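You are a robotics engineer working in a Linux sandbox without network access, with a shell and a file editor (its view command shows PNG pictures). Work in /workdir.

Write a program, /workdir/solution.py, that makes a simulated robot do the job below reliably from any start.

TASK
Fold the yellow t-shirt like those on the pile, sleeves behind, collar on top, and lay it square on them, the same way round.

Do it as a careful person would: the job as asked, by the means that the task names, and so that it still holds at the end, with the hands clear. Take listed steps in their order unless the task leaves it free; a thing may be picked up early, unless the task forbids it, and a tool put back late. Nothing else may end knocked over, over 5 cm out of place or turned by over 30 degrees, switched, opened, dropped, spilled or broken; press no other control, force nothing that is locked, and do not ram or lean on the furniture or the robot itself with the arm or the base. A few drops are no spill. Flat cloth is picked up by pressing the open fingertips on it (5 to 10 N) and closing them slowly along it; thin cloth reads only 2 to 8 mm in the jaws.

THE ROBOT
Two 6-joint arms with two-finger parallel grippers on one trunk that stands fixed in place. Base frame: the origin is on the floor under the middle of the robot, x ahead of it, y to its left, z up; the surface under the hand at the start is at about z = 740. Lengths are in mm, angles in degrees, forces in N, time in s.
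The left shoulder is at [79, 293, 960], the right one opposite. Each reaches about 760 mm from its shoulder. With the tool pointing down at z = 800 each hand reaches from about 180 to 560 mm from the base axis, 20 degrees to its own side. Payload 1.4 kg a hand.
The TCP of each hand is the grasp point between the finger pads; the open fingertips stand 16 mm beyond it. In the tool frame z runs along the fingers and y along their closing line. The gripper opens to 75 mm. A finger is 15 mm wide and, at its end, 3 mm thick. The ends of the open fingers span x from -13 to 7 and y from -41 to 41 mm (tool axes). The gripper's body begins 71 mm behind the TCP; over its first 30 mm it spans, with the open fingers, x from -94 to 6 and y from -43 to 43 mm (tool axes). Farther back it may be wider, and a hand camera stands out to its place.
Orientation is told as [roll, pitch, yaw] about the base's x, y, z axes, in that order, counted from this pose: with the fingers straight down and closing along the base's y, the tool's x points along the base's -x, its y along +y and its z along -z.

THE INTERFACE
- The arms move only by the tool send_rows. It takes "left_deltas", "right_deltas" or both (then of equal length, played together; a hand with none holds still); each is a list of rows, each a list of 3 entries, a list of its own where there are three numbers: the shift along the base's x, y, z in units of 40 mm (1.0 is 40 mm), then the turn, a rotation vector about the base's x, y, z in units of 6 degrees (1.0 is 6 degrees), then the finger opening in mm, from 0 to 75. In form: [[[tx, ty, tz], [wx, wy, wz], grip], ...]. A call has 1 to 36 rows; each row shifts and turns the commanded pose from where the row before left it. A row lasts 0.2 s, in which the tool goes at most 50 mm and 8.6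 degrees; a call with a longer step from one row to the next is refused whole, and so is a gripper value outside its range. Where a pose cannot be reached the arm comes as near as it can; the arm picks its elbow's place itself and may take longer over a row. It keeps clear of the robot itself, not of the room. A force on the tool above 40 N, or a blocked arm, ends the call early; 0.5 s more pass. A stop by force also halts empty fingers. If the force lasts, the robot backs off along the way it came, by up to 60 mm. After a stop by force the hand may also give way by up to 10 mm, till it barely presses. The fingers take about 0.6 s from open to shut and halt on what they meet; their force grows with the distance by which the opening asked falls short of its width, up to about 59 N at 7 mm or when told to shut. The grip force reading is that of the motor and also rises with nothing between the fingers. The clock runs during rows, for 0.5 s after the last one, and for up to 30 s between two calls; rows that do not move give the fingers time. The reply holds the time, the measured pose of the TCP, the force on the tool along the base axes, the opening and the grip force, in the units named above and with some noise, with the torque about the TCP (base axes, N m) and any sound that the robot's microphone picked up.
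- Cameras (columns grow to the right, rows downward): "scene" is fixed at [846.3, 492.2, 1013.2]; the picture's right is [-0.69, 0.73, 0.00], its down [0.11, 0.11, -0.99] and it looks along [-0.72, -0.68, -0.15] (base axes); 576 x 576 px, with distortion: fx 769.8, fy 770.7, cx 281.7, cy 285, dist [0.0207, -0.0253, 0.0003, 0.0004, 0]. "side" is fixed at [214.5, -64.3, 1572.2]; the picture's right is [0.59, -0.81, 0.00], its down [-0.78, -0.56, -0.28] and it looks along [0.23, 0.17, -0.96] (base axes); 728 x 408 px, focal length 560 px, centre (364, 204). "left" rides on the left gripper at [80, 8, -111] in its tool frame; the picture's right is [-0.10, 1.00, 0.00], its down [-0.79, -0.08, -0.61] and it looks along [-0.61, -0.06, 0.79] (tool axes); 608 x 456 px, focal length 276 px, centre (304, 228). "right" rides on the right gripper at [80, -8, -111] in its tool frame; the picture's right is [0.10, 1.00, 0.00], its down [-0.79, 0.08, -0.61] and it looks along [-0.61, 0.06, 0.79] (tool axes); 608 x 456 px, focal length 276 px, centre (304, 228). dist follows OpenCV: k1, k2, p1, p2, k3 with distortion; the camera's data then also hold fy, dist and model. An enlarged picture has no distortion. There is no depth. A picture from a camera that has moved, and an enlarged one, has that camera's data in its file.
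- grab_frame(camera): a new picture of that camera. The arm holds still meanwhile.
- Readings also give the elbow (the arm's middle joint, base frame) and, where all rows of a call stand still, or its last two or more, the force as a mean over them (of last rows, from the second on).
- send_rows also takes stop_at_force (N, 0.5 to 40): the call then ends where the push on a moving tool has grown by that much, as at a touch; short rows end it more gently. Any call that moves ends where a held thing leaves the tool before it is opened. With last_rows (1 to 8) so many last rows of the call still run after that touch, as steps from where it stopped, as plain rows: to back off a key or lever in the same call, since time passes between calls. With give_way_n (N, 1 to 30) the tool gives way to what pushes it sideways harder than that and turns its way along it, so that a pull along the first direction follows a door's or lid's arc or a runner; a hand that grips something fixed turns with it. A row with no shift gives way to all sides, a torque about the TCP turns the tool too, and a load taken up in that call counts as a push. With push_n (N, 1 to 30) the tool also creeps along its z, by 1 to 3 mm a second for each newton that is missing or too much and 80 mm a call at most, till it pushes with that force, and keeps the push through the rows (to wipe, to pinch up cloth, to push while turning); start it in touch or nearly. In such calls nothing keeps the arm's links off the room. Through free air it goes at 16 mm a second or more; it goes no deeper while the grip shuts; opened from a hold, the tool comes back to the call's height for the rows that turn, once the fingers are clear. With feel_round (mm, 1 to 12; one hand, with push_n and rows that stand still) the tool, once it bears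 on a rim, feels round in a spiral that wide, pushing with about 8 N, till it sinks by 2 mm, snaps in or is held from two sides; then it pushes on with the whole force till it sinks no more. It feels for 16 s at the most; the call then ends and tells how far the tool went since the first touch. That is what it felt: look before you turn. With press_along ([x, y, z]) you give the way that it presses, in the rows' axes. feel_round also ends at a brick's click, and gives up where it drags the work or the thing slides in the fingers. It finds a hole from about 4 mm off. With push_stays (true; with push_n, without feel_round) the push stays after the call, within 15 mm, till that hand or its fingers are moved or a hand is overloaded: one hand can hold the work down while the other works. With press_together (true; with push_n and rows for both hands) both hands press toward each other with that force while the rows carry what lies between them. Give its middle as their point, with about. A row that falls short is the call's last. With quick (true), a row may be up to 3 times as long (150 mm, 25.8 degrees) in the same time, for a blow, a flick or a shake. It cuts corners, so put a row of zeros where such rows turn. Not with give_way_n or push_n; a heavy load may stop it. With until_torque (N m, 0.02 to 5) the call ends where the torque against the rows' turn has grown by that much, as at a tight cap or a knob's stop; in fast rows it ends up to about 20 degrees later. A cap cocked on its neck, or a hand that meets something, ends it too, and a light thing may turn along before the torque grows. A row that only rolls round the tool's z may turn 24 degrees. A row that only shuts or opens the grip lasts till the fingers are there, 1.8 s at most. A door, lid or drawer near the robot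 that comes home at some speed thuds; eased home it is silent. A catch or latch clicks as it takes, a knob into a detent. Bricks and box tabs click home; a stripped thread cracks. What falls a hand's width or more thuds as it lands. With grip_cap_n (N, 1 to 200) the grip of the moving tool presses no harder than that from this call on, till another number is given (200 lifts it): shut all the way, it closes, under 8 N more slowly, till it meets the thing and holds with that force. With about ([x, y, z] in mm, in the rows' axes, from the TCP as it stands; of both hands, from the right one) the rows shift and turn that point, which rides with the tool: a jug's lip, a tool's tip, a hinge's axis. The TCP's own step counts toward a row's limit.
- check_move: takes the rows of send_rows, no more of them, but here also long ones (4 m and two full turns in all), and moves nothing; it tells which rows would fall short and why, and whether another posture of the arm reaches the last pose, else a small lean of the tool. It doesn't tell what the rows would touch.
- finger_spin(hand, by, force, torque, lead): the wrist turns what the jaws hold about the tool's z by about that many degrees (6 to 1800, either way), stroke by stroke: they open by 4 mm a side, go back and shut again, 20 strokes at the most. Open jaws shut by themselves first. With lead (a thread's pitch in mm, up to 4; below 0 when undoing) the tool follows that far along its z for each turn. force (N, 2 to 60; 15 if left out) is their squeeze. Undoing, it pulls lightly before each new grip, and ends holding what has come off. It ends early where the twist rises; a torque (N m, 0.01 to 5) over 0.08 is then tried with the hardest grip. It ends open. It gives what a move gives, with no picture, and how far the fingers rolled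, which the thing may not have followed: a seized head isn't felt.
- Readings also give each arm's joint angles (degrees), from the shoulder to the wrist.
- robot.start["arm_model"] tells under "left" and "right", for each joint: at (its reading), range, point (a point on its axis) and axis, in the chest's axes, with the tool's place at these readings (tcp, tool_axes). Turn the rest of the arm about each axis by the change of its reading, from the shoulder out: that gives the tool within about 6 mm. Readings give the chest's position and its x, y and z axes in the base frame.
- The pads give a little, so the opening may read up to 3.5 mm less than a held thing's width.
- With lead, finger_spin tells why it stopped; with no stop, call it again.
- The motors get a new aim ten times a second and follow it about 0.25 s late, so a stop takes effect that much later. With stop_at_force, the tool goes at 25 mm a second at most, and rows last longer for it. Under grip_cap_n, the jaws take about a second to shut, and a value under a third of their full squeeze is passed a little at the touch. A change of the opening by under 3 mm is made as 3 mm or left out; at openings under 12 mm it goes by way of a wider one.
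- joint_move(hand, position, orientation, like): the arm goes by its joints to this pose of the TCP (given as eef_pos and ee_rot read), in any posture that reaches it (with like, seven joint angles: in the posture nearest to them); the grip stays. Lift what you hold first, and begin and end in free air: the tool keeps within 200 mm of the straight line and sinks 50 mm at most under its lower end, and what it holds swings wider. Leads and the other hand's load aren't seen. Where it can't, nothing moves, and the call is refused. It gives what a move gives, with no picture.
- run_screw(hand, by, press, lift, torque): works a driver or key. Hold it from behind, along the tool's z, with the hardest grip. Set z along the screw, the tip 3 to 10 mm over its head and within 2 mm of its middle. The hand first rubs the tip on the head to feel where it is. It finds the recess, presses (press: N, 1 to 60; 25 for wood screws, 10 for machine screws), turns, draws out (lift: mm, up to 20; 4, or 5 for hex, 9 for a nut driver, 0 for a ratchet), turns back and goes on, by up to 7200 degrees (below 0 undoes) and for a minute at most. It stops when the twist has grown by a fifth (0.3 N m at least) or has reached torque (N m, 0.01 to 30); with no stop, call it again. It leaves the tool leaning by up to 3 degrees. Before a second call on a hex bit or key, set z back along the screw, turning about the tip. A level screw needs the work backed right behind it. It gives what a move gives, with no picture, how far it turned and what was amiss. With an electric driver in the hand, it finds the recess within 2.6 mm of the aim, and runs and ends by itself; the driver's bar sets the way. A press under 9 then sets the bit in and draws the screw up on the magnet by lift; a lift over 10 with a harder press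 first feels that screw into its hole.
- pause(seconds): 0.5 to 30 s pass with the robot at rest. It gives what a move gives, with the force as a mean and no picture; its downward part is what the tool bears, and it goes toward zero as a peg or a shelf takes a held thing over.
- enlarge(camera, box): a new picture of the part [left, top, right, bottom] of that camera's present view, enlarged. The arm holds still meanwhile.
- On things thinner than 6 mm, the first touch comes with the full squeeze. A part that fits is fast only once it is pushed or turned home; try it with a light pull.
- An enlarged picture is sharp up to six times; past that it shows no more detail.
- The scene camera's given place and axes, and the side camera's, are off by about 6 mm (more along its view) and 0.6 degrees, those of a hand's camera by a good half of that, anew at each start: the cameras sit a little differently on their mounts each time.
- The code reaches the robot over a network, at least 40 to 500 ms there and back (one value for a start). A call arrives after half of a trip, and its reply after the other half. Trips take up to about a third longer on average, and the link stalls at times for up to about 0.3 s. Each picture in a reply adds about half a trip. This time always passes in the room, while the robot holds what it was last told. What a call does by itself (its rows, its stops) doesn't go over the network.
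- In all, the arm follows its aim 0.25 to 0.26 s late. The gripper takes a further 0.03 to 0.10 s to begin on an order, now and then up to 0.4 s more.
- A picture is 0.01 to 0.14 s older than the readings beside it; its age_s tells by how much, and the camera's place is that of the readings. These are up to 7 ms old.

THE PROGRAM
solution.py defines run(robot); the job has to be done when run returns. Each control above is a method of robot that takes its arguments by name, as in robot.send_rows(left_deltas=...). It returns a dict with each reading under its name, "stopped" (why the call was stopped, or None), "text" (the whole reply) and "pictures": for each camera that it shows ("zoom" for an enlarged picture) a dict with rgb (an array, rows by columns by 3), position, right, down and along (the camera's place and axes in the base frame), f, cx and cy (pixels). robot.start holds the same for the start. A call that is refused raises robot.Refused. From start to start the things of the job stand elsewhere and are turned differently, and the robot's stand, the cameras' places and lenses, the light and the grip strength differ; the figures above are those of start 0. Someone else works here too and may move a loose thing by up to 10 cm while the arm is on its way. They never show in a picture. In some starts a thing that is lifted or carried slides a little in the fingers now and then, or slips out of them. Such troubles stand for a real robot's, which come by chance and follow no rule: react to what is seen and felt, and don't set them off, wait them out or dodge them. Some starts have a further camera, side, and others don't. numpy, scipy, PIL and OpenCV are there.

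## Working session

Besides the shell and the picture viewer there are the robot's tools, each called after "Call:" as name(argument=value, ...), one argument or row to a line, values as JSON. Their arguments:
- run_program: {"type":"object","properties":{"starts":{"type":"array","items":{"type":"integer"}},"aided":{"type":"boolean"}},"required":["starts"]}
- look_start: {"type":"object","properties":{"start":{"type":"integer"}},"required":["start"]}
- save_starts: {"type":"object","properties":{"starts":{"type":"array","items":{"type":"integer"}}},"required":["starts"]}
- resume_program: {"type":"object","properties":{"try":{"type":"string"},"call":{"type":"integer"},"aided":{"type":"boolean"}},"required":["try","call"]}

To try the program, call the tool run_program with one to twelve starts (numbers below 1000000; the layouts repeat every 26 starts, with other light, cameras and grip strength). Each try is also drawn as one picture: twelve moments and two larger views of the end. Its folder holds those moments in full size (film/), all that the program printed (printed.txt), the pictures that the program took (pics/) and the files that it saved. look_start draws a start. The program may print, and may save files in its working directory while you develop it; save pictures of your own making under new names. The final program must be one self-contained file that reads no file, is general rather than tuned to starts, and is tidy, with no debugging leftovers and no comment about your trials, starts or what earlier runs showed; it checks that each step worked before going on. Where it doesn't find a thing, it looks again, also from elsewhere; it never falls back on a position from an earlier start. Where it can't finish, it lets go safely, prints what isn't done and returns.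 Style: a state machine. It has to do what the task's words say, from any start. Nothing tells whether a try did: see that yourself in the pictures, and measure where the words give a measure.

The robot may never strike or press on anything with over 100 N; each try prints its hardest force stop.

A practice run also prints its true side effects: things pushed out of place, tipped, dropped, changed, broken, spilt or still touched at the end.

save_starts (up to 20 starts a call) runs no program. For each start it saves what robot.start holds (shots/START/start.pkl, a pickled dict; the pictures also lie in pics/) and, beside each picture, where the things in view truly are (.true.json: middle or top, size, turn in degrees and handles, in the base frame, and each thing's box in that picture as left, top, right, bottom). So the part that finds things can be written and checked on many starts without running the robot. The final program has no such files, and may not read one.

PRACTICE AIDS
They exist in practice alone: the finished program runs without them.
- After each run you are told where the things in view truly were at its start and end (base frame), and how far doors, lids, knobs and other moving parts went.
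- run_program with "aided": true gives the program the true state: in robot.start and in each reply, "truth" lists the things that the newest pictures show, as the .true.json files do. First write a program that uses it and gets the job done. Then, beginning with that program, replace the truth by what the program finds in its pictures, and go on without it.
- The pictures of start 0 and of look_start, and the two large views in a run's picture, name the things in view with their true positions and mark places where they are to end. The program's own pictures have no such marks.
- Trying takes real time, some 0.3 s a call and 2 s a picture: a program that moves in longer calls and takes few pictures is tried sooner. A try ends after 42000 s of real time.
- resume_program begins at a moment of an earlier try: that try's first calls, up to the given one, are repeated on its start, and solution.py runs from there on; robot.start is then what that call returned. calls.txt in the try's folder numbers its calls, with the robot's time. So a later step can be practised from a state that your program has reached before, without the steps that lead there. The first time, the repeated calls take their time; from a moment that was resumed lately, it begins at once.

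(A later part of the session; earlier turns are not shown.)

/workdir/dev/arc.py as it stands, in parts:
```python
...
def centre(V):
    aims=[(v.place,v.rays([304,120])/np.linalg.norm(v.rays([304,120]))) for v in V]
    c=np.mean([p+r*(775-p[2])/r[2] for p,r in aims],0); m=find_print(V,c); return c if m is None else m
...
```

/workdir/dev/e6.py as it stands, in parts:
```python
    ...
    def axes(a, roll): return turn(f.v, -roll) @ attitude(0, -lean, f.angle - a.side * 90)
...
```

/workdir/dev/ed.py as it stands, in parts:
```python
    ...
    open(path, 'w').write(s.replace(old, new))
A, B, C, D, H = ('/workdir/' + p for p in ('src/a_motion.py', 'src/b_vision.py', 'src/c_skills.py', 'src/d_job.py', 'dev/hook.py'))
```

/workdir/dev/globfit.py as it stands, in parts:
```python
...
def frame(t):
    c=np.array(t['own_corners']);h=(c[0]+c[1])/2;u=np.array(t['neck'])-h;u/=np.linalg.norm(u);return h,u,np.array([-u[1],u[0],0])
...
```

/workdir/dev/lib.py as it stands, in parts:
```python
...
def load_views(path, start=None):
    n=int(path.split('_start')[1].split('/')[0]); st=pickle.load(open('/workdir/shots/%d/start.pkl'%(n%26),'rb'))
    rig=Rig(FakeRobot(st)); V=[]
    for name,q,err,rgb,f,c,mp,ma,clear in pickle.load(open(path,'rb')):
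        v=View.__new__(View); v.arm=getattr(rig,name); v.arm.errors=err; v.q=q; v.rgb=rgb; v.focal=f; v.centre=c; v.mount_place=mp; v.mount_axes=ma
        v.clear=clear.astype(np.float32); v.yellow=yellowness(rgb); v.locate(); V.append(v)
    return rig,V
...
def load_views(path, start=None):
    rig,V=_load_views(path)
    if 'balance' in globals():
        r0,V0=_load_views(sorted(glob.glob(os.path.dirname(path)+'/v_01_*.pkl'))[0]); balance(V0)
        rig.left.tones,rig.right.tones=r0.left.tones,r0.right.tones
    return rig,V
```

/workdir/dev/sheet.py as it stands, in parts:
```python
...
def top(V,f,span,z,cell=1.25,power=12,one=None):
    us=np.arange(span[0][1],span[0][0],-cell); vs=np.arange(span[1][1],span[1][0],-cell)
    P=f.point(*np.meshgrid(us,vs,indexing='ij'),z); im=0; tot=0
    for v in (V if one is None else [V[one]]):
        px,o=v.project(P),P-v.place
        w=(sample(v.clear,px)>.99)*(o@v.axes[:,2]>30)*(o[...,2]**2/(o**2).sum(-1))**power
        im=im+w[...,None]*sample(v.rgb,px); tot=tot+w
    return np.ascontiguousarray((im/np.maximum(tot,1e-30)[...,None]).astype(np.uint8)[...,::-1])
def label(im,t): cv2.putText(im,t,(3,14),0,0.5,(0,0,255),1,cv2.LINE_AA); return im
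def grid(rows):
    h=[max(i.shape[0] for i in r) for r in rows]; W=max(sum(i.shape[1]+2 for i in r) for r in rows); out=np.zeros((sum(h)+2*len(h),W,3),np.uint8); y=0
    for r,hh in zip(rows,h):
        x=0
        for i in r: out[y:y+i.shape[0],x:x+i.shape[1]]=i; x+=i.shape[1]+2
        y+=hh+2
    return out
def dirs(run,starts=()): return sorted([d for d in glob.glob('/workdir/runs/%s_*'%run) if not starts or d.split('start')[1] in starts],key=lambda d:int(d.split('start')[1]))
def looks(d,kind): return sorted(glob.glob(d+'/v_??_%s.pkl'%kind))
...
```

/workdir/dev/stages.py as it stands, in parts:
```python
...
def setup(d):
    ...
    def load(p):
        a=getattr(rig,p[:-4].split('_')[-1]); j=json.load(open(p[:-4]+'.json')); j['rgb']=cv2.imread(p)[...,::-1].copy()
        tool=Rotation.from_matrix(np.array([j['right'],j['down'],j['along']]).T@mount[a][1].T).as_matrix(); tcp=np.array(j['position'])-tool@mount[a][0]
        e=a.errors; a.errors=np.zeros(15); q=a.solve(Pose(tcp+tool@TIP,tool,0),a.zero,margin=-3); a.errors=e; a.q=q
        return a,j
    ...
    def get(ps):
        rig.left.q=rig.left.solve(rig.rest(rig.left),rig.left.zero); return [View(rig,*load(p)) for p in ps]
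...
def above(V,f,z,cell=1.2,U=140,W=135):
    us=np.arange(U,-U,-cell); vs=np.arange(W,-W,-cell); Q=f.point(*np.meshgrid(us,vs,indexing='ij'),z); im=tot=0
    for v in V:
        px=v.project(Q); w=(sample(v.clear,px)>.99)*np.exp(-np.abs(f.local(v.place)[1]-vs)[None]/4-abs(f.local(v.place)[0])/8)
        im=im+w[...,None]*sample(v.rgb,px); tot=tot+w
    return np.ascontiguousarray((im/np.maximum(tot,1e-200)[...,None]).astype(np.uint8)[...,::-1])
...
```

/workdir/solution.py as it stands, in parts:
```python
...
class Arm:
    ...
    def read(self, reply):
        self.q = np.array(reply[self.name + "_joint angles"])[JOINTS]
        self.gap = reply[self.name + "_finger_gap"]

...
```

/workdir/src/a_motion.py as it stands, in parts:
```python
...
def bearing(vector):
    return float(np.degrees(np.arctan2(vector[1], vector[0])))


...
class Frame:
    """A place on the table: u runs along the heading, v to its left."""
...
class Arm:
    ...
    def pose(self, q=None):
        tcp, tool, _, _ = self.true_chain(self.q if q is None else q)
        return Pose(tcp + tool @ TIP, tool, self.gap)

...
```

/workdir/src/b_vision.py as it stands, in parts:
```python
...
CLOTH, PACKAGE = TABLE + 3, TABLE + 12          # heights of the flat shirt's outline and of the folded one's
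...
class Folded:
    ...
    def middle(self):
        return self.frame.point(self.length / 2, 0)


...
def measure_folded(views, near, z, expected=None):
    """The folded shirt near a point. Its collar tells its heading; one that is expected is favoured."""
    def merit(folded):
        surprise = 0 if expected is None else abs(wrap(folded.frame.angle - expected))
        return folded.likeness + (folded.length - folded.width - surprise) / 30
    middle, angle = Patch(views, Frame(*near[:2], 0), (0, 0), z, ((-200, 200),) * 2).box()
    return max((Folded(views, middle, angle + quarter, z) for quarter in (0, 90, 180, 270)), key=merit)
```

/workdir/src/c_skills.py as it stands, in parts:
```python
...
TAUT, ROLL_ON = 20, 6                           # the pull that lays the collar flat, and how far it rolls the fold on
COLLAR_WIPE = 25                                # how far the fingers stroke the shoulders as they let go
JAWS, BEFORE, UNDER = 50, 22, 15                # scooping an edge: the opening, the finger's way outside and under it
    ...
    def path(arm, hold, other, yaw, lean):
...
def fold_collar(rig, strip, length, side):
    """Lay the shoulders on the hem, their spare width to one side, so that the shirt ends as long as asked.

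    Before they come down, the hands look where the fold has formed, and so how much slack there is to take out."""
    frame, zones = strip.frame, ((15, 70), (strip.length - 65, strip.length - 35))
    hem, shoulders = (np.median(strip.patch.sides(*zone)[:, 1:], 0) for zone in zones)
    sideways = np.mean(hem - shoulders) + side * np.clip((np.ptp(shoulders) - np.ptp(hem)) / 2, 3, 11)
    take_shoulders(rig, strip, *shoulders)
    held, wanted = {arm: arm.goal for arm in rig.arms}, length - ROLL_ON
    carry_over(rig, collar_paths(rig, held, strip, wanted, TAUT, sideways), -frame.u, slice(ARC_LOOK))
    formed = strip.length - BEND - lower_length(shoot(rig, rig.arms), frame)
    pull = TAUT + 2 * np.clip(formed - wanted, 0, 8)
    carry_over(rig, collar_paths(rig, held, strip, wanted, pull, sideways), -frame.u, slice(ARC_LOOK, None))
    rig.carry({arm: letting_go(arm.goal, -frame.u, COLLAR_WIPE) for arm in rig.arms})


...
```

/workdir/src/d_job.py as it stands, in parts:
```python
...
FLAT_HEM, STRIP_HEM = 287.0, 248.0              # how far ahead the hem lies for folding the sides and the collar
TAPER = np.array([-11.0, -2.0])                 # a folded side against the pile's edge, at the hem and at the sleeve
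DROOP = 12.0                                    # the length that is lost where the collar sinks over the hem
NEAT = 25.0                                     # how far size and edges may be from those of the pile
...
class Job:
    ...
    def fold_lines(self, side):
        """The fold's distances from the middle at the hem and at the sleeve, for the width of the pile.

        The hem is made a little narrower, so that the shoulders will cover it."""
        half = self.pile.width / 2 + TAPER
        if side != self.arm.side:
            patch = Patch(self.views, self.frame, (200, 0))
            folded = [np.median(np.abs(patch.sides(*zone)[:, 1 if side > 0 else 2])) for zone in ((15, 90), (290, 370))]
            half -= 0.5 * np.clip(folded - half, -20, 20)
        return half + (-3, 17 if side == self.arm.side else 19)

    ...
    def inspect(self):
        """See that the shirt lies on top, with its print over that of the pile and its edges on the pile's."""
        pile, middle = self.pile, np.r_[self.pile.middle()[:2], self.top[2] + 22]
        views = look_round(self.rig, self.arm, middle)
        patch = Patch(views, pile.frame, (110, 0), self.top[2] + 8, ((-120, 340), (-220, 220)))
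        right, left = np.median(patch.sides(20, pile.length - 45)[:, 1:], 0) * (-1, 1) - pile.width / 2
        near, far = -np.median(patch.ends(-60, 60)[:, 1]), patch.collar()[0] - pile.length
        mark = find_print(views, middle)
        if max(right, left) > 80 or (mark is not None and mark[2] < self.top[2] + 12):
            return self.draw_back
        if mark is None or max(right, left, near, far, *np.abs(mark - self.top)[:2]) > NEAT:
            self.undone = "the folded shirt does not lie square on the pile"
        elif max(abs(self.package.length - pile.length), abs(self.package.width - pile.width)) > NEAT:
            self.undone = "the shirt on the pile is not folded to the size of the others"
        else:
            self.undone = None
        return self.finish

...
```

View /workdir/dev/v.jpg

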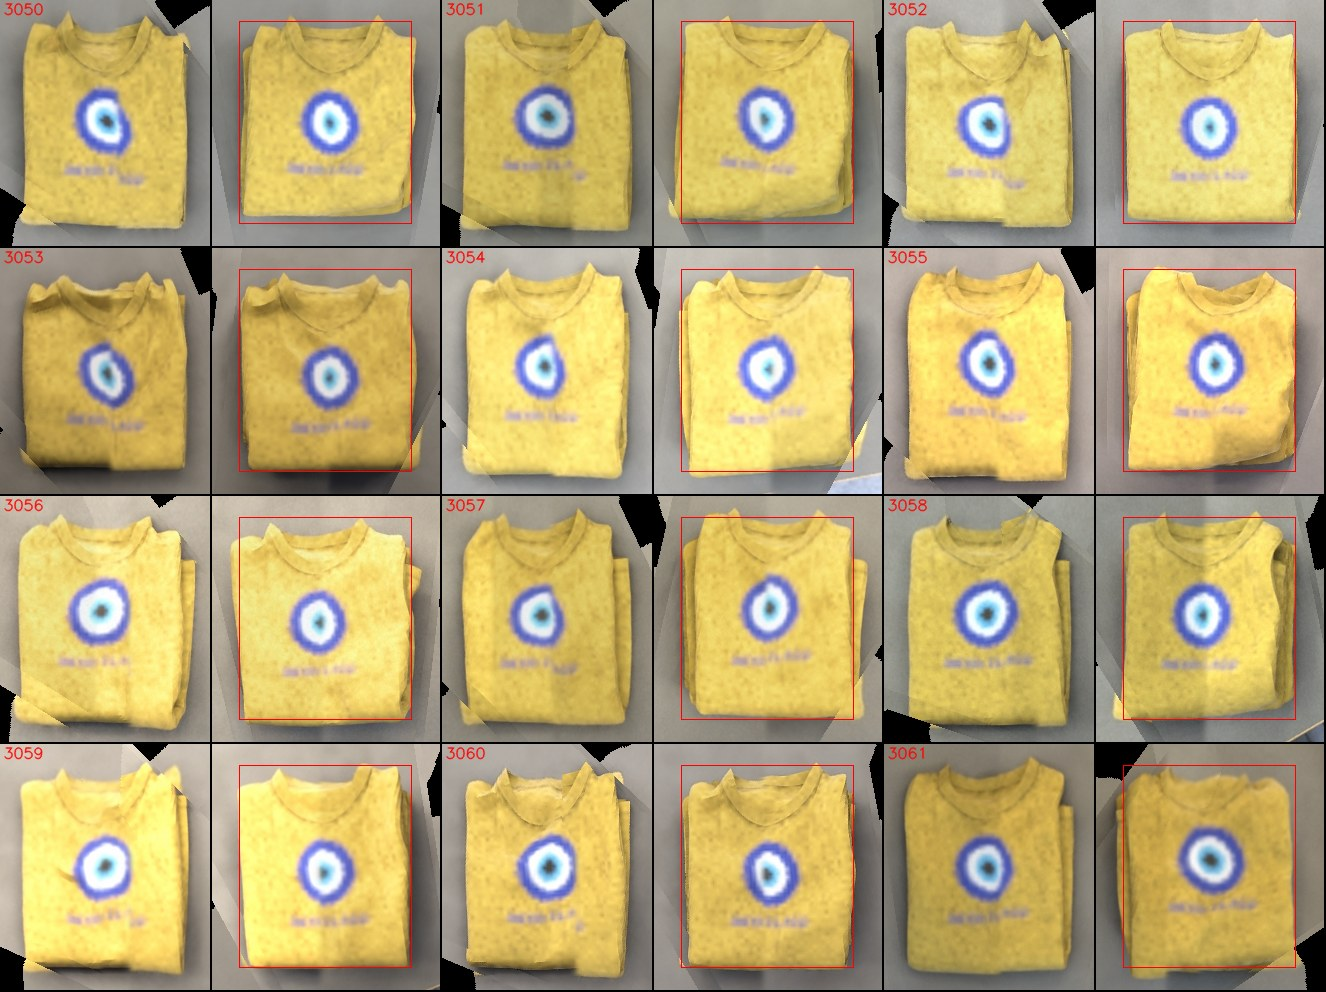

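```bash
cd /workdir && cat > dev/steps2.py <<'EOF'
"""steps2.py RUN: neck and sleeve ends against the hem corners (rigid frame of hem corners and centre), aided"""
import sys; sys.path.insert(0,'/workdir/dev')
from stages import *
from arc import centre
def one(d):
    ims=[]; R=[]
    for l in open(d+'/out.txt'):
        if l.startswith('REP'): R.append(np.array(re.findall(r'-?\d+',l),float))
    out=[[x[9]-x[[1,3]].mean(),x[9]-x[11],x[[1,3]].mean()-x[11]] for x in (R[0],R[1],R[-2],R[-1])]
    for p in (looks(d,'check_package')[0],looks(d,'check_package')[1]):
        _,K=load_views(p); pk=measure_folded(K,centre(K),PACKAGE); ims.append(label(above(K,Frame(*pk.middle()[:2],pk.frame.angle),760,1.4,130,112),d[-4:]))
    return np.array(out).T.ravel(),ims
if __name__=='__main__':
    D=dirs(sys.argv[1]); R=Pool(2).map(one,D)
    print('neck-hem, neck-centre, hem-centre; each: first, after twirl, last, final')
    for d,r in zip(D,R): print(d[-4:],r[0])
    print('mean',np.mean([r[0] for r in R],0))
    ims=[i for r in R for i in r[1]]; cv2.imwrite('/workdir/dev/v.jpg',grid([ims[k:k+8] for k in range(0,len(ims),8)]),[cv2.IMWRITE_JPEG_QUALITY,88])
EOF
python3 dev/steps2.py 080
```

```text
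neck-hem, neck-centre, hem-centre; each: first, after twirl, last, final
3050 [   7.5    7.0    7.0    0.5    6.0    3.0    3.0   -3.0   -1.5   -4.0   -4.0   -3.5]
3051 [  -2.5   -3.0   -2.5   -6.5   -5.0   -5.0   -5.0  -15.0   -2.5   -2.0   -2.5   -8.5]
3052 [  11.5    9.0    9.5    9.5    3.0    0.0    1.0    3.0   -8.5   -9.0   -8.5   -6.5]
3053 [   6.0    7.5    7.5    4.5   -1.0    0.0    0.0    4.0   -7.0   -7.5   -7.5   -0.5]
3054 [   2.5    0.5    0.5   -7.0    8.0    4.0    4.0    3.0    5.5    3.5    3.5   10.0]
3055 [  -2.5   -3.0   -3.0   -3.0   -5.0   -6.0   -6.0   -8.0   -2.5   -3.0   -3.0   -5.0]
3056 [  16.5   18.0   16.5   28.0    4.0    6.0    3.0   13.0  -12.5  -12.0  -13.5  -15.0]
3057 [  26.0   22.5   23.0   12.5   13.0   11.0   10.0    6.0  -13.0  -11.5  -13.0   -6.5]
3058 [  13.5   13.5   12.5   12.5    6.0    6.0    6.0   -1.0   -7.5   -7.5   -6.5  -13.5]
3059 [   1.5    4.5    4.5    6.5   -2.0    0.0   -1.0    1.0   -3.5   -4.5   -5.5   -5.5]
3060 [   8.0   10.0    9.5    7.5    2.0    5.0    4.0    1.0   -6.0   -5.0   -5.5   -6.5]
3061 [   2.5    5.5    5.5  -16.0   -4.0   -3.0   -3.0   -8.0   -6.5   -8.5   -8.5    8.0]
mean [   7.5    7.7    7.5    4.1    2.1    1.8    1.3   -0.3   -5.5   -5.9   -6.2   -4.4]
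```

View /workdir/dev/v.jpg

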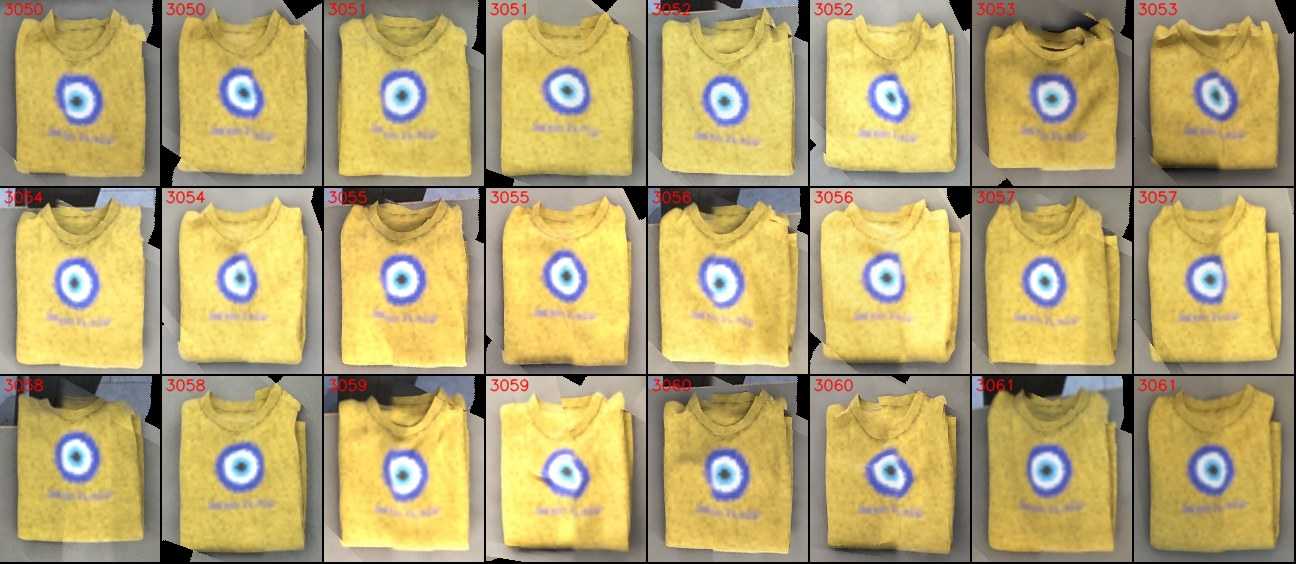

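```bash
cd /workdir && python3 - <<'EOF'
def sub(path,a,b):
    s=open(path).read(); assert s.count(a)==1,(path,a); open(path,'w').write(s.replace(a,b))
sub('src/d_job.py','TAPER = np.array([-11.0, -2.0])','TAPER = np.array([-13.0, -2.0])')
sub('src/d_job.py','''        The hem is made a little narrower, so that the shoulders will cover it."""''',
'''        The hem is made narrower, so that the shoulders will cover it; both spread a little as the shirt is moved."""''')
sub('src/d_job.py','''        elif max(abs(self.package.length - pile.length), abs(self.package.width - pile.width)) > NEAT:''',
'''        elif max(near + far, right + left, pile.length - self.package.length, pile.width - self.package.width) > NEAT:''')
sub('src/c_skills.py','np.clip((np.ptp(shoulders) - np.ptp(hem)) / 2, 3, 11)','np.clip((np.ptp(shoulders) - np.ptp(hem)) / 2 - GATHER, 0, 7)')
sub('src/c_skills.py','''COLLAR_WIPE = 25 ''','''GATHER = 2                                      # how far a pinch draws a shoulder's edge in
COLLAR_WIPE = 25 ''')
EOF
dev/build.sh && awk 'length>121' solution.py | wc -l && cp solution.py dev/solution_082.py && cp -r src dev/src_082 && python3 -c "
import cv2; im=cv2.imread('dev/v069.jpg'); cv2.imwrite('dev/v.jpg',im[804:,1128:])"
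```

```text
0
```

View /workdir/dev/v.jpg

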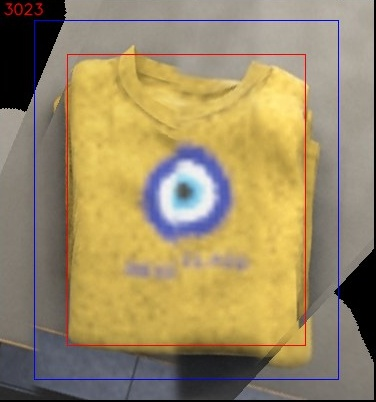

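Call:
run_program(
  starts=[3036,3037,3038,3039,3040,3041,3042,3043,3044,3045,3046,3047],
)

```text
start 3036: the program ran to its end; ended at 379 s after 309 calls; force stops 0; side effects: none; picture: runs/081_start3036/film.png
truly, at the start (base frame, mm): yellow t-shirt middle [455.0, 21.0, 742.0], its own corners (two of the hem, then the upper outer ends) [[230.0, -153.0, 742.0], [218.0, 179.0, 742.0], [561.0, 277.0, 743.0], [579.0, -227.0, 743.0]], the middle of its top edge [658.0, 28.0, 742.0], 100% lying open; folded yellow t-shirt middle [406.0, -447.0, 792.0], turned -90.0 degrees; folded yellow t-shirt middle [412.0, -454.0, 771.0], turned -89.0 degrees; folded yellow t-shirt middle [415.0, -450.0, 750.0], turned -92.0 degrees
truly, at the end (base frame, mm): yellow t-shirt middle [392.0, -451.0, 817.0], its own corners (two of the hem, then the upper outer ends) [[472.0, -429.0, 817.0], [452.0, -464.0, 815.0], [403.0, -481.0, 810.0], [420.0, -491.0, 831.0]], the middle of its top edge [495.0, -466.0, 805.0], 25% lying open; folded yellow t-shirt middle [406.0, -447.0, 792.0], turned -90.0 degrees; folded yellow t-shirt middle [412.0, -454.0, 771.0], turned -89.0 degrees; folded yellow t-shirt middle [415.0, -450.0, 750.0], turned -92.0 degrees
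The shirt lies folded on the pile.

start 3037: the program ran to its end; ended at 530 s after 412 calls; force stops 0; side effects: none; picture: runs/081_start3037/film.png
truly, at the start (base frame, mm): yellow t-shirt middle [533.0, -136.0, 742.0], its own corners (two of the hem, then the upper outer ends) [[299.0, -299.0, 742.0], [305.0, 34.0, 742.0], [651.0, 114.0, 742.0], [644.0, -390.0, 743.0]], the middle of its top edge [736.0, -140.0, 742.0], 100% lying open; folded yellow t-shirt middle [405.0, -557.0, 792.0], turned -96.0 degrees; folded yellow t-shirt middle [408.0, -568.0, 771.0], turned -95.0 degrees; folded yellow t-shirt middle [414.0, -564.0, 750.0], turned -98.0 degrees
truly, at the end (base frame, mm): yellow t-shirt middle [389.0, -552.0, 816.0], its own corners (two of the hem, then the upper outer ends) [[458.0, -537.0, 813.0], [444.0, -562.0, 812.0], [422.0, -500.0, 812.0], [418.0, -604.0, 818.0]], the middle of its top edge [490.0, -573.0, 804.0], 27% lying open; folded yellow t-shirt middle [405.0, -557.0, 792.0], turned -96.0 degrees; folded yellow t-shirt middle [408.0, -568.0, 771.0], turned -95.0 degrees; folded yellow t-shirt middle [414.0, -564.0, 750.0], turned -98.0 degrees
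Trouble in lay_on: the jaws do not hold all layers of the shirt
Trouble in lay_on: the shirt does not seem to be where it was
The shirt lies folded on the pile.

start 3038: the program ran to its end; ended at 718 s after 591 calls; force stops 0; side effects: none; picture: runs/081_start3038/film.png
truly, at the start (base frame, mm): yellow t-shirt middle [418.0, 43.0, 742.0], its own corners (two of the hem, then the upper outer ends) [[196.0, -136.0, 742.0], [178.0, 197.0, 742.0], [519.0, 302.0, 743.0], [547.0, -202.0, 743.0]], the middle of its top edge [621.0, 55.0, 742.0], 100% lying open; folded yellow t-shirt middle [481.0, -471.0, 792.0], turned -107.0 degrees; folded yellow t-shirt middle [482.0, -482.0, 771.0], turned -106.0 degrees; folded yellow t-shirt middle [488.0, -475.0, 750.0], turned -108.0 degrees
truly, at the end (base frame, mm): yellow t-shirt middle [315.0, -1.0, 754.0], its own corners (two of the hem, then the upper outer ends) [[231.0, -10.0, 751.0], [245.0, 35.0, 756.0], [306.0, -21.0, 748.0], [302.0, 30.0, 760.0]], the middle of its top edge [196.0, -8.0, 742.0], 25% lying open; folded yellow t-shirt middle [481.0, -471.0, 792.0], turned -107.0 degrees; folded yellow t-shirt middle [482.0, -482.0, 771.0], turned -106.0 degrees; folded yellow t-shirt middle [488.0, -475.0, 750.0], turned -108.0 degrees
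Trouble in fold_side: the hem has slipped from the fingers
Trouble in fold_collar: right hand out of reach, approached as far as the arm can: row 8 (row 8: the arm would meet the robot's body; short by 5.0 mm and 0.0 degrees)
Trouble in check_package: it does not get better
Trouble in check_package: it does not get better
Trouble in check_package: it does not get better
Not done: the folded shirt is not on the pile.

start 3039: the program ran to its end; ended at 374 s after 304 calls; force stops 0; side effects: none; picture: runs/081_start3039/film.png
truly, at the start (base frame, mm): yellow t-shirt middle [487.0, -98.0, 742.0], its own corners (two of the hem, then the upper outer ends) [[237.0, -235.0, 742.0], [277.0, 95.0, 742.0], [631.0, 139.0, 743.0], [571.0, -362.0, 743.0]], the middle of its top edge [688.0, -122.0, 742.0], 100% lying open; folded yellow t-shirt middle [507.0, -489.0, 792.0], turned -118.0 degrees; folded yellow t-shirt middle [504.0, -492.0, 771.0], turned -117.0 degrees; folded yellow t-shirt middle [512.0, -490.0, 750.0], turned -120.0 degrees
truly, at the end (base frame, mm): yellow t-shirt middle [491.0, -482.0, 817.0], its own corners (two of the hem, then the upper outer ends) [[555.0, -511.0, 811.0], [537.0, -530.0, 816.0], [541.0, -458.0, 812.0], [505.0, -544.0, 822.0]], the middle of its top edge [585.0, -532.0, 804.0], 27% lying open; folded yellow t-shirt middle [506.0, -490.0, 792.0], turned -118.0 degrees; folded yellow t-shirt middle [504.0, -492.0, 771.0], turned -117.0 degrees; folded yellow t-shirt middle [512.0, -490.0, 750.0], turned -120.0 degrees
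The shirt lies folded on the pile.

start 3040: the program ran to its end; ended at 419 s after 299 calls; force stops 0; side effects: none; picture: runs/081_start3040/film.png
truly, at the start (base frame, mm): yellow t-shirt middle [505.0, 106.0, 742.0], its own corners (two of the hem, then the upper outer ends) [[291.0, -83.0, 742.0], [258.0, 248.0, 742.0], [594.0, 368.0, 743.0], [644.0, -134.0, 743.0]], the middle of its top edge [707.0, 126.0, 742.0], 100% lying open; folded yellow t-shirt middle [475.0, -348.0, 792.0], turned -101.0 degrees; folded yellow t-shirt middle [477.0, -363.0, 771.0], turned -100.0 degrees; folded yellow t-shirt middle [483.0, -356.0, 750.0], turned -102.0 degrees
truly, at the end (base frame, mm): yellow t-shirt middle [462.0, -347.0, 816.0], its own corners (two of the hem, then the upper outer ends) [[555.0, -363.0, 812.0], [532.0, -400.0, 814.0], [477.0, -312.0, 811.0], [482.0, -365.0, 813.0]], the middle of its top edge [569.0, -368.0, 806.0], 27% lying open; folded yellow t-shirt middle [475.0, -348.0, 792.0], turned -101.0 degrees; folded yellow t-shirt middle [477.0, -363.0, 771.0], turned -100.0 degrees; folded yellow t-shirt middle [483.0, -356.0, 750.0], turned -102.0 degrees
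The shirt lies folded on the pile.

start 3041: the program ran to its end; ended at 357 s after 302 calls; force stops 0; side effects: none; picture: runs/081_start3041/film.png
truly, at the start (base frame, mm): yellow t-shirt middle [540.0, 103.0, 742.0], its own corners (two of the hem, then the upper outer ends) [[302.0, -53.0, 742.0], [316.0, 279.0, 742.0], [666.0, 350.0, 743.0], [644.0, -154.0, 743.0]], the middle of its top edge [743.0, 94.0, 742.0], 100% lying open; folded yellow t-shirt middle [492.0, -352.0, 792.0], turned -91.0 degrees; folded yellow t-shirt middle [497.0, -359.0, 771.0], turned -90.0 degrees; folded yellow t-shirt middle [501.0, -355.0, 750.0], turned -93.0 degrees
truly, at the end (base frame, mm): yellow t-shirt middle [482.0, -360.0, 816.0], its own corners (two of the hem, then the upper outer ends) [[567.0, -357.0, 812.0], [566.0, -385.0, 817.0], [504.0, -317.0, 811.0], [513.0, -415.0, 824.0]], the middle of its top edge [591.0, -370.0, 804.0], 26% lying open; folded yellow t-shirt middle [492.0, -352.0, 792.0], turned -91.0 degrees; folded yellow t-shirt middle [497.0, -359.0, 771.0], turned -90.0 degrees; folded yellow t-shirt middle [501.0, -355.0, 750.0], turned -93.0 degrees
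The shirt lies folded on the pile.

start 3042: the program ran to its end; ended at 331 s after 294 calls; force stops 0; side effects: none; picture: runs/081_start3042/film.png
truly, at the start (base frame, mm): yellow t-shirt middle [519.0, 19.0, 742.0], its own corners (two of the hem, then the upper outer ends) [[313.0, -178.0, 742.0], [266.0, 151.0, 742.0], [597.0, 285.0, 743.0], [668.0, -215.0, 743.0]], the middle of its top edge [720.0, 48.0, 742.0], 100% lying open; folded yellow t-shirt middle [456.0, -315.0, 792.0], turned -99.0 degrees; folded yellow t-shirt middle [458.0, -329.0, 771.0], turned -98.0 degrees; folded yellow t-shirt middle [464.0, -325.0, 750.0], turned -100.0 degrees
truly, at the end (base frame, mm): yellow t-shirt middle [445.0, -309.0, 815.0], its own corners (two of the hem, then the upper outer ends) [[525.0, -305.0, 812.0], [510.0, -352.0, 819.0], [452.0, -338.0, 807.0], [467.0, -279.0, 811.0]], the middle of its top edge [556.0, -319.0, 804.0], 28% lying open; folded yellow t-shirt middle [456.0, -317.0, 792.0], turned -98.0 degrees; folded yellow t-shirt middle [458.0, -329.0, 771.0], turned -98.0 degrees; folded yellow t-shirt middle [464.0, -325.0, 750.0], turned -100.0 degrees
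The shirt lies folded on the pile.

start 3043: the program ran to its end; ended at 325 s after 299 calls; force stops 0; side effects: none; picture: runs/081_start3043/film.png
truly, at the start (base frame, mm): yellow t-shirt middle [446.0, 56.0, 742.0], its own corners (two of the hem, then the upper outer ends) [[226.0, -126.0, 742.0], [204.0, 206.0, 742.0], [544.0, 315.0, 743.0], [577.0, -189.0, 743.0]], the middle of its top edge [648.0, 69.0, 742.0], 100% lying open; folded yellow t-shirt middle [297.0, -368.0, 792.0], turned -99.0 degrees; folded yellow t-shirt middle [299.0, -382.0, 771.0], turned -98.0 degrees; folded yellow t-shirt middle [305.0, -378.0, 750.0], turned -101.0 degrees
truly, at the end (base frame, mm): yellow t-shirt middle [283.0, -376.0, 815.0], its own corners (two of the hem, then the upper outer ends) [[372.0, -370.0, 816.0], [356.0, -403.0, 815.0], [318.0, -323.0, 812.0], [319.0, -390.0, 813.0]], the middle of its top edge [399.0, -393.0, 804.0], 27% lying open; folded yellow t-shirt middle [297.0, -368.0, 792.0], turned -99.0 degrees; folded yellow t-shirt middle [299.0, -382.0, 771.0], turned -98.0 degrees; folded yellow t-shirt middle [305.0, -378.0, 750.0], turned -101.0 degrees
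The shirt lies folded on the pile.

start 3044: the program ran to its end; ended at 347 s after 297 calls; force stops 0; side effects: none; picture: runs/081_start3044/film.png
truly, at the start (base frame, mm): yellow t-shirt middle [498.0, 139.0, 742.0], its own corners (two of the hem, then the upper outer ends) [[315.0, -81.0, 742.0], [232.0, 242.0, 742.0], [546.0, 412.0, 743.0], [672.0, -77.0, 743.0]], the middle of its top edge [694.0, 190.0, 742.0], 100% lying open; folded yellow t-shirt middle [540.0, -360.0, 792.0], turned -93.0 degrees; folded yellow t-shirt middle [544.0, -368.0, 771.0], turned -91.0 degrees; folded yellow t-shirt middle [549.0, -365.0, 750.0], turned -94.0 degrees
truly, at the end (base frame, mm): yellow t-shirt middle [522.0, -363.0, 817.0], its own corners (two of the hem, then the upper outer ends) [[606.0, -337.0, 812.0], [595.0, -382.0, 819.0], [552.0, -396.0, 812.0], [529.0, -419.0, 820.0]], the middle of its top edge [636.0, -372.0, 804.0], 27% lying open; folded yellow t-shirt middle [540.0, -360.0, 792.0], turned -93.0 degrees; folded yellow t-shirt middle [544.0, -368.0, 771.0], turned -91.0 degrees; folded yellow t-shirt middle [549.0, -365.0, 750.0], turned -94.0 degrees
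The shirt lies folded on the pile.

start 3045: the program ran to its end; ended at 552 s after 346 calls; force stops 0; side effects: none; picture: runs/081_start3045/film.png
truly, at the start (base frame, mm): yellow t-shirt middle [415.0, -22.0, 742.0], its own corners (two of the hem, then the upper outer ends) [[170.0, -168.0, 742.0], [198.0, 164.0, 742.0], [551.0, 220.0, 743.0], [508.0, -283.0, 743.0]], the middle of its top edge [617.0, -38.0, 742.0], 100% lying open; folded yellow t-shirt middle [382.0, -492.0, 792.0], turned -72.0 degrees; folded yellow t-shirt middle [388.0, -497.0, 771.0], turned -71.0 degrees; folded yellow t-shirt middle [391.0, -488.0, 750.0], turned -73.0 degrees
truly, at the end (base frame, mm): yellow t-shirt middle [370.0, -493.0, 815.0], its own corners (two of the hem, then the upper outer ends) [[434.0, -452.0, 811.0], [442.0, -494.0, 811.0], [381.0, -446.0, 811.0], [408.0, -533.0, 819.0]], the middle of its top edge [486.0, -474.0, 804.0], 28% lying open; folded yellow t-shirt middle [382.0, -492.0, 792.0], turned -72.0 degrees; folded yellow t-shirt middle [388.0, -497.0, 771.0], turned -71.0 degrees; folded yellow t-shirt middle [391.0, -488.0, 750.0], turned -73.0 degrees
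Trouble in lay_on: the jaws do not hold all layers of the shirt
The shirt lies folded on the pile.

start 3046: the program ran to its end; ended at 331 s after 301 calls; force stops 0; side effects: none; picture: runs/081_start3046/film.png
truly, at the start (base frame, mm): yellow t-shirt middle [430.0, 33.0, 742.0], its own corners (two of the hem, then the upper outer ends) [[202.0, -138.0, 742.0], [195.0, 195.0, 742.0], [540.0, 288.0, 743.0], [550.0, -217.0, 743.0]], the middle of its top edge [633.0, 37.0, 742.0], 100% lying open; folded yellow t-shirt middle [444.0, -409.0, 792.0], turned -104.0 degrees; folded yellow t-shirt middle [445.0, -422.0, 771.0], turned -103.0 degrees; folded yellow t-shirt middle [451.0, -415.0, 750.0], turned -106.0 degrees
truly, at the end (base frame, mm): yellow t-shirt middle [432.0, -404.0, 817.0], its own corners (two of the hem, then the upper outer ends) [[496.0, -402.0, 812.0], [471.0, -424.0, 813.0], [462.0, -377.0, 812.0], [466.0, -471.0, 822.0]], the middle of its top edge [543.0, -443.0, 804.0], 28% lying open; folded yellow t-shirt middle [444.0, -409.0, 792.0], turned -104.0 degrees; folded yellow t-shirt middle [445.0, -422.0, 771.0], turned -103.0 degrees; folded yellow t-shirt middle [451.0, -415.0, 750.0], turned -106.0 degrees
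The shirt lies folded on the pile.

start 3047: the program ran to its end; ended at 336 s after 272 calls; force stops 0; side effects: none; picture: runs/081_start3047/film.png
truly, at the start (base frame, mm): yellow t-shirt middle [464.0, 90.0, 742.0], its own corners (two of the hem, then the upper outer ends) [[223.0, -62.0, 742.0], [243.0, 270.0, 742.0], [594.0, 335.0, 743.0], [563.0, -169.0, 743.0]], the middle of its top edge [667.0, 77.0, 742.0], 100% lying open; folded yellow t-shirt middle [367.0, -347.0, 792.0], turned -96.0 degrees; folded yellow t-shirt middle [370.0, -358.0, 771.0], turned -95.0 degrees; folded yellow t-shirt middle [376.0, -355.0, 750.0], turned -98.0 degrees
truly, at the end (base frame, mm): yellow t-shirt middle [360.0, -341.0, 816.0], its own corners (two of the hem, then the upper outer ends) [[447.0, -326.0, 814.0], [430.0, -365.0, 814.0], [406.0, -281.0, 809.0], [374.0, -395.0, 816.0]], the middle of its top edge [472.0, -362.0, 804.0], 26% lying open; folded yellow t-shirt middle [367.0, -347.0, 792.0], turned -96.0 degrees; folded yellow t-shirt middle [370.0, -358.0, 771.0], turned -95.0 degrees; folded yellow t-shirt middle [376.0, -355.0, 750.0], turned -98.0 degrees
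The shirt lies folded on the pile.
```

Call:
save_starts(
  starts=[3036,3037,3038,3039,3040,3041,3042,3043,3044,3045,3046,3047],
)

```text
shots/3036: start.pkl, pics/000_scene.true.json, pics/000_right.true.json, pics/000_left.true.json, pics/000_side.true.json
shots/3037: start.pkl, pics/000_scene.true.json, pics/000_right.true.json, pics/000_left.true.json, pics/000_side.true.json
shots/3038: start.pkl, pics/000_scene.true.json, pics/000_right.true.json, pics/000_left.true.json, pics/000_side.true.json
shots/3039: start.pkl, pics/000_scene.true.json, pics/000_right.true.json, pics/000_left.true.json, pics/000_side.true.json
shots/3040: start.pkl, pics/000_scene.true.json, pics/000_right.true.json, pics/000_left.true.json, pics/000_side.true.json
shots/3041: start.pkl, pics/000_scene.true.json, pics/000_right.true.json, pics/000_left.true.json, pics/000_side.true.json
shots/3042: start.pkl, pics/000_scene.true.json, pics/000_right.true.json, pics/000_left.true.json, pics/000_side.true.json
shots/3043: start.pkl, pics/000_scene.true.json, pics/000_right.true.json, pics/000_left.true.json, pics/000_side.true.json
shots/3044: start.pkl, pics/000_scene.true.json, pics/000_right.true.json, pics/000_left.true.json, pics/000_side.true.json
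shots/3045: start.pkl, pics/000_scene.true.json, pics/000_right.true.json, pics/000_left.true.json, pics/000_side.true.json
shots/3046: start.pkl, pics/000_scene.true.json, pics/000_right.true.json, pics/000_left.true.json, pics/000_side.true.json
shots/3047: start.pkl, pics/000_scene.true.json, pics/000_right.true.json, pics/000_left.true.json, pics/000_side.true.json
```

View /workdir/runs/081_start3038/film.png

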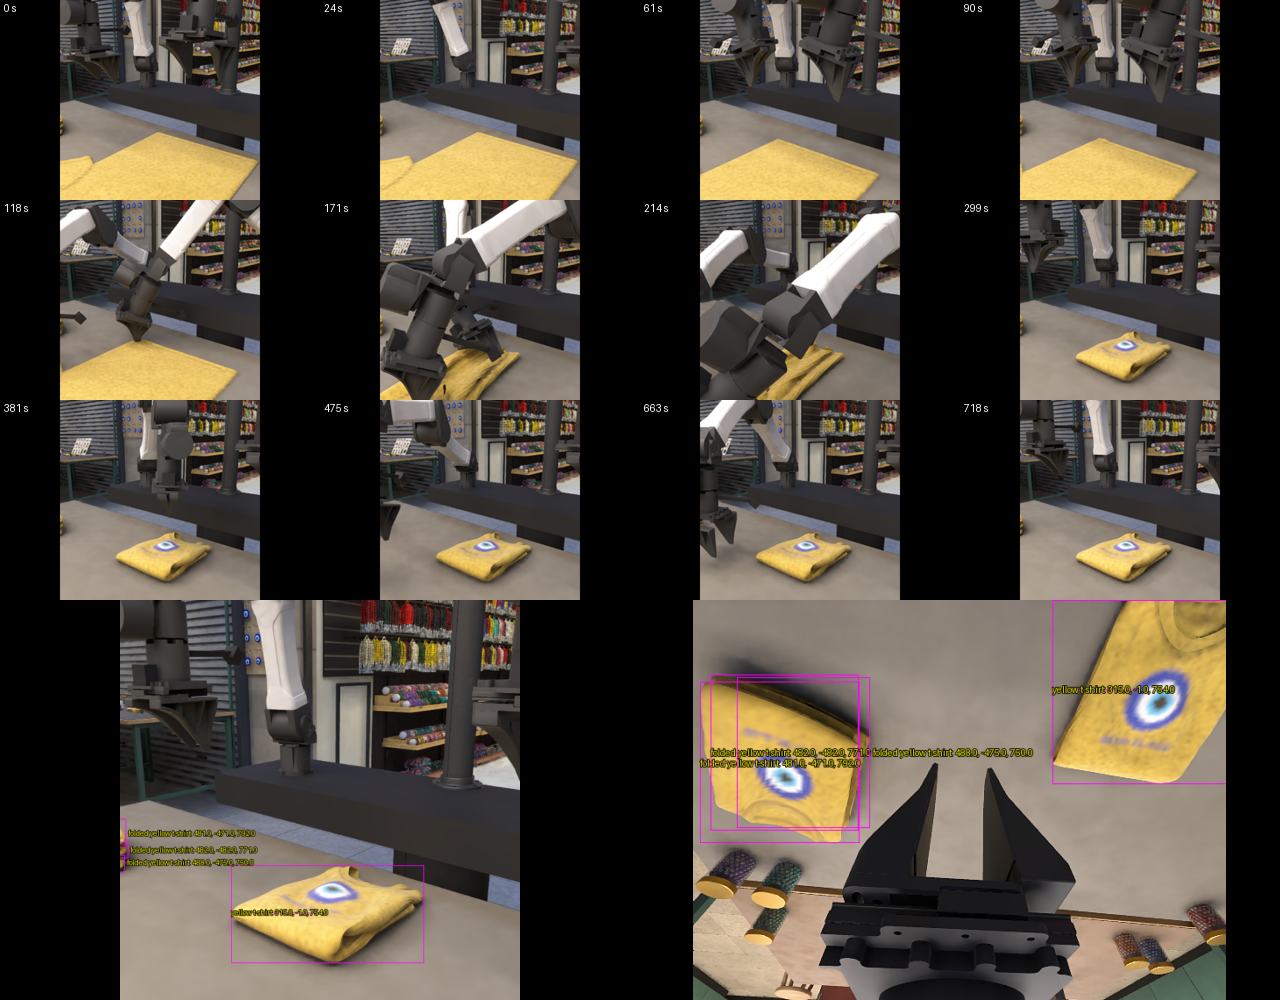

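```bash
cd /workdir && d=runs/081_start3038; grep -n joint_move $d/calls.txt | cut -c1-150; sed -n 222,290p $d/calls.txt | cut -c1-110
```

```text
79:79 85.5 s joint_move
80:80 86.4 s joint_move
580:580 705.5 s joint_move
581:581 707.2 s joint_move
584:584 711.7 s joint_move
585:585 712.5 s joint_move
588:588 717.0 s joint_move
589:589 717.8 s joint_move
222 245.7 s grab_frame
223 245.9 s check_move
224 247.1 s send_rows
225 248.2 s pause
226 248.3 s grab_frame
227 248.5 s check_move
228 254.3 s send_rows
229 255.5 s pause
230 255.6 s grab_frame
231 255.8 s check_move
232 256.9 s send_rows
233 258.0 s pause
234 258.1 s grab_frame
235 258.6 s check_move
236 264.7 s send_rows
237 265.9 s pause
238 266.0 s grab_frame
239 266.9 s send_rows
240 268.1 s send_rows
241 269.1 s send_rows
242 270.1 s send_rows
243 272.6 s send_rows
244 273.4 s send_rows
245 274.2 s send_rows
246 275.1 s send_rows
247 275.9 s send_rows
248 283.4 s send_rows
249 284.8 s send_rows
250 284.9 s check_move
251 286.6 s send_rows
252 287.7 s pause
253 287.8 s grab_frame
254 288.0 s check_move
255 289.0 s send_rows
256 290.1 s pause
257 290.2 s grab_frame
258 290.5 s check_move
259 296.3 s send_rows
260 297.4 s pause
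261 297.7 s grab_frame
262 297.9 s check_move
263 298.9 s send_rows
264 300.0 s pause
265 300.1 s grab_frame
266 300.6 s check_move
267 303.4 s send_rows
268 304.6 s pause
269 304.7 s grab_frame
270 305.6 s send_rows
271 306.8 s send_rows
272 307.8 s send_rows
273 308.9 s send_rows
274 311.3 s send_rows
275 312.5 s send_rows
276 313.4 s send_rows
277 314.2 s send_rows
278 319.8 s send_rows
279 321.3 s send_rows
280 321.4 s check_move
281 324.7 s send_rows
282 325.8 s pause
283 325.9 s grab_frame
284 326.1 s check_move
285 327.2 s send_rows
286 328.4 s pause
287 328.5 s grab_frame
288 328.7 s check_move
289 334.6 s send_rows
290 335.7 s pause
```

```bash
cd /workdir && cat > dev/loop.py <<'EOF'
import sys; sys.path.insert(0,'/workdir/dev')
from stages import *
d=dirs(sys.argv[1][:3],[sys.argv[1][4:]])[0]; P,pairs,get=setup(d); last=max(k for k,p in enumerate(P) if 'left' in p)
z=lambda p:json.load(open(p[:-4]+'.json'))['position'][2]
R=[p for p in P[last+2:] if z(p)>1010]; ims=[]
for p in P[last+2:]:
    if z(p)<=1010: v=get([p])[0]; o=v.arm.pose(v.q); print(p[-13:-10],o.tip,'%.0f'%bearing(-o.axes[:,0]))
for k in range(0,len(R),4):
    V=get(R[k:k+4]); ims.append(label(top(V,Frame(150,0,0),((0,480),(-380,180)),755,2.2),R[k][-13:-10]))
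cv2.imwrite('/workdir/dev/v.jpg',grid([ims[k:k+4] for k in range(0,len(ims),4)]),[cv2.IMWRITE_JPEG_QUALITY,88])
EOF
python3 dev/loop.py 081:3038
```

```text
271 [ 306.1    7.8  849.7] 135
305 [ 313.7    5.9  849.6] 33
337 [ 308.6   16.9  846.5] 136
370 [ 313.5    5.2  850.7] 33
401 [ 308.6   17.2  847.6] 136
434 [ 315.8    5.4  849.9] 34
465 [ 308.7   17.4  846.0] 136
498 [ 312.9    5.8  850.3] 33
529 [ 309.7   20.0  846.9] 136
558 [ 314.1    7.9  847.9] 34
589 [ 310.2   21.9  845.2] 136
618 [ 313.0    9.4  850.2] 34
```

View /workdir/dev/v.jpg

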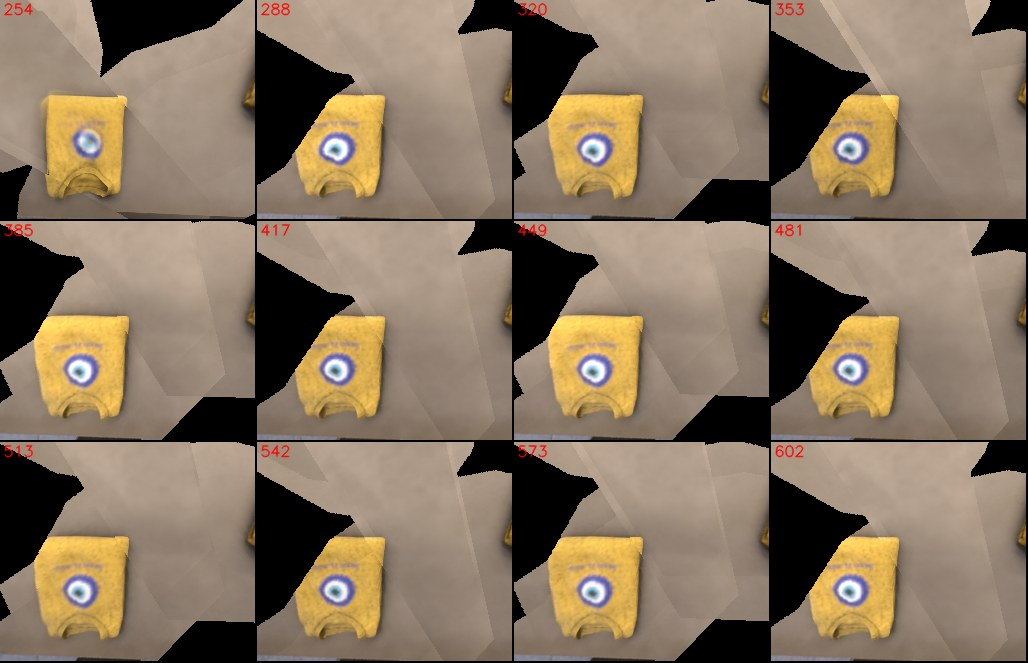

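```bash
cd /workdir && ls -t dev/x*.py | head -3; cat dev/x6.py | head -30; grep -A16 "STATE line_up" runs/080_start3050/out.txt | head -18 | cut -c1-140
```

```text
dev/x7.py
dev/x5.py
dev/x6.py
UNDER = 23
STATE line_up call 198 t 212
  #200 send_ t=218.7 r [325.4 0.6 854.2] [-2.1 1.3 137.4] g0.0 F[0.1 0.3 1.6]  
  #201 pause t=219.8  
MISSING 0.00
  #203 send_ t=221.0 r [327.2 -0.2 856.7] [-1.7 1.4 138.1] g75.0 F[-2.1 -2.2 -0.8]  
  #204 send_ t=222.2 r [321.7 -4.1 790.8] [-0.9 1.5 138.2] g75.0 F[0.6 0.4 1.3]  
  #205 send_ t=223.2 r [328.5 3.9 792.3] [-2.8 1.2 138.0] g75.0 F[-2.0 -2.1 0.6]  
  #206 send_ t=224.3 r [324.9 -0.9 793.8] [-1.1 1.4 138.1] g75.0 F[-2.2 -2.6 1.2]  
  #207 send_ t=226.7 r [327.0 1.6 770.8] [-2.4 1.1 138.1] g75.0 F[-0.7 0.3 5.2]  
  #208 send_ t=233.9 r [430.0 -59.6 766.9] [0.4 -0.7 -55.2] g75.0 F[3.2 2.3 3.4]  
  #209 send_ t=235.4 r [441.3 -58.8 823.8] [2.5 -1.7 -56.8] g75.0 F[-0.5 1.0 -0.4]  
STATE check_package call 209 t 235
  #211 send_ t=237.1 r [387.2 -56.8 967.0] [1.9 -1.8 -47.7] g0.0 F[-1.0 -1.1 -2.4]  
  #212 pause t=238.2  
  #215 send_ t=239.5 r [431.0 -30.9 963.2] [6.3 -2.7 -47.8] g0.0 F[-3.0 -2.7 -2.8]  
  #216 pause t=240.7  
  #219 send_ t=246.8 r [462.9 -83.9 963.2] [-6.6 0.1 111.6] g0.0 F[3.0 2.3 0.2]  
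--
```

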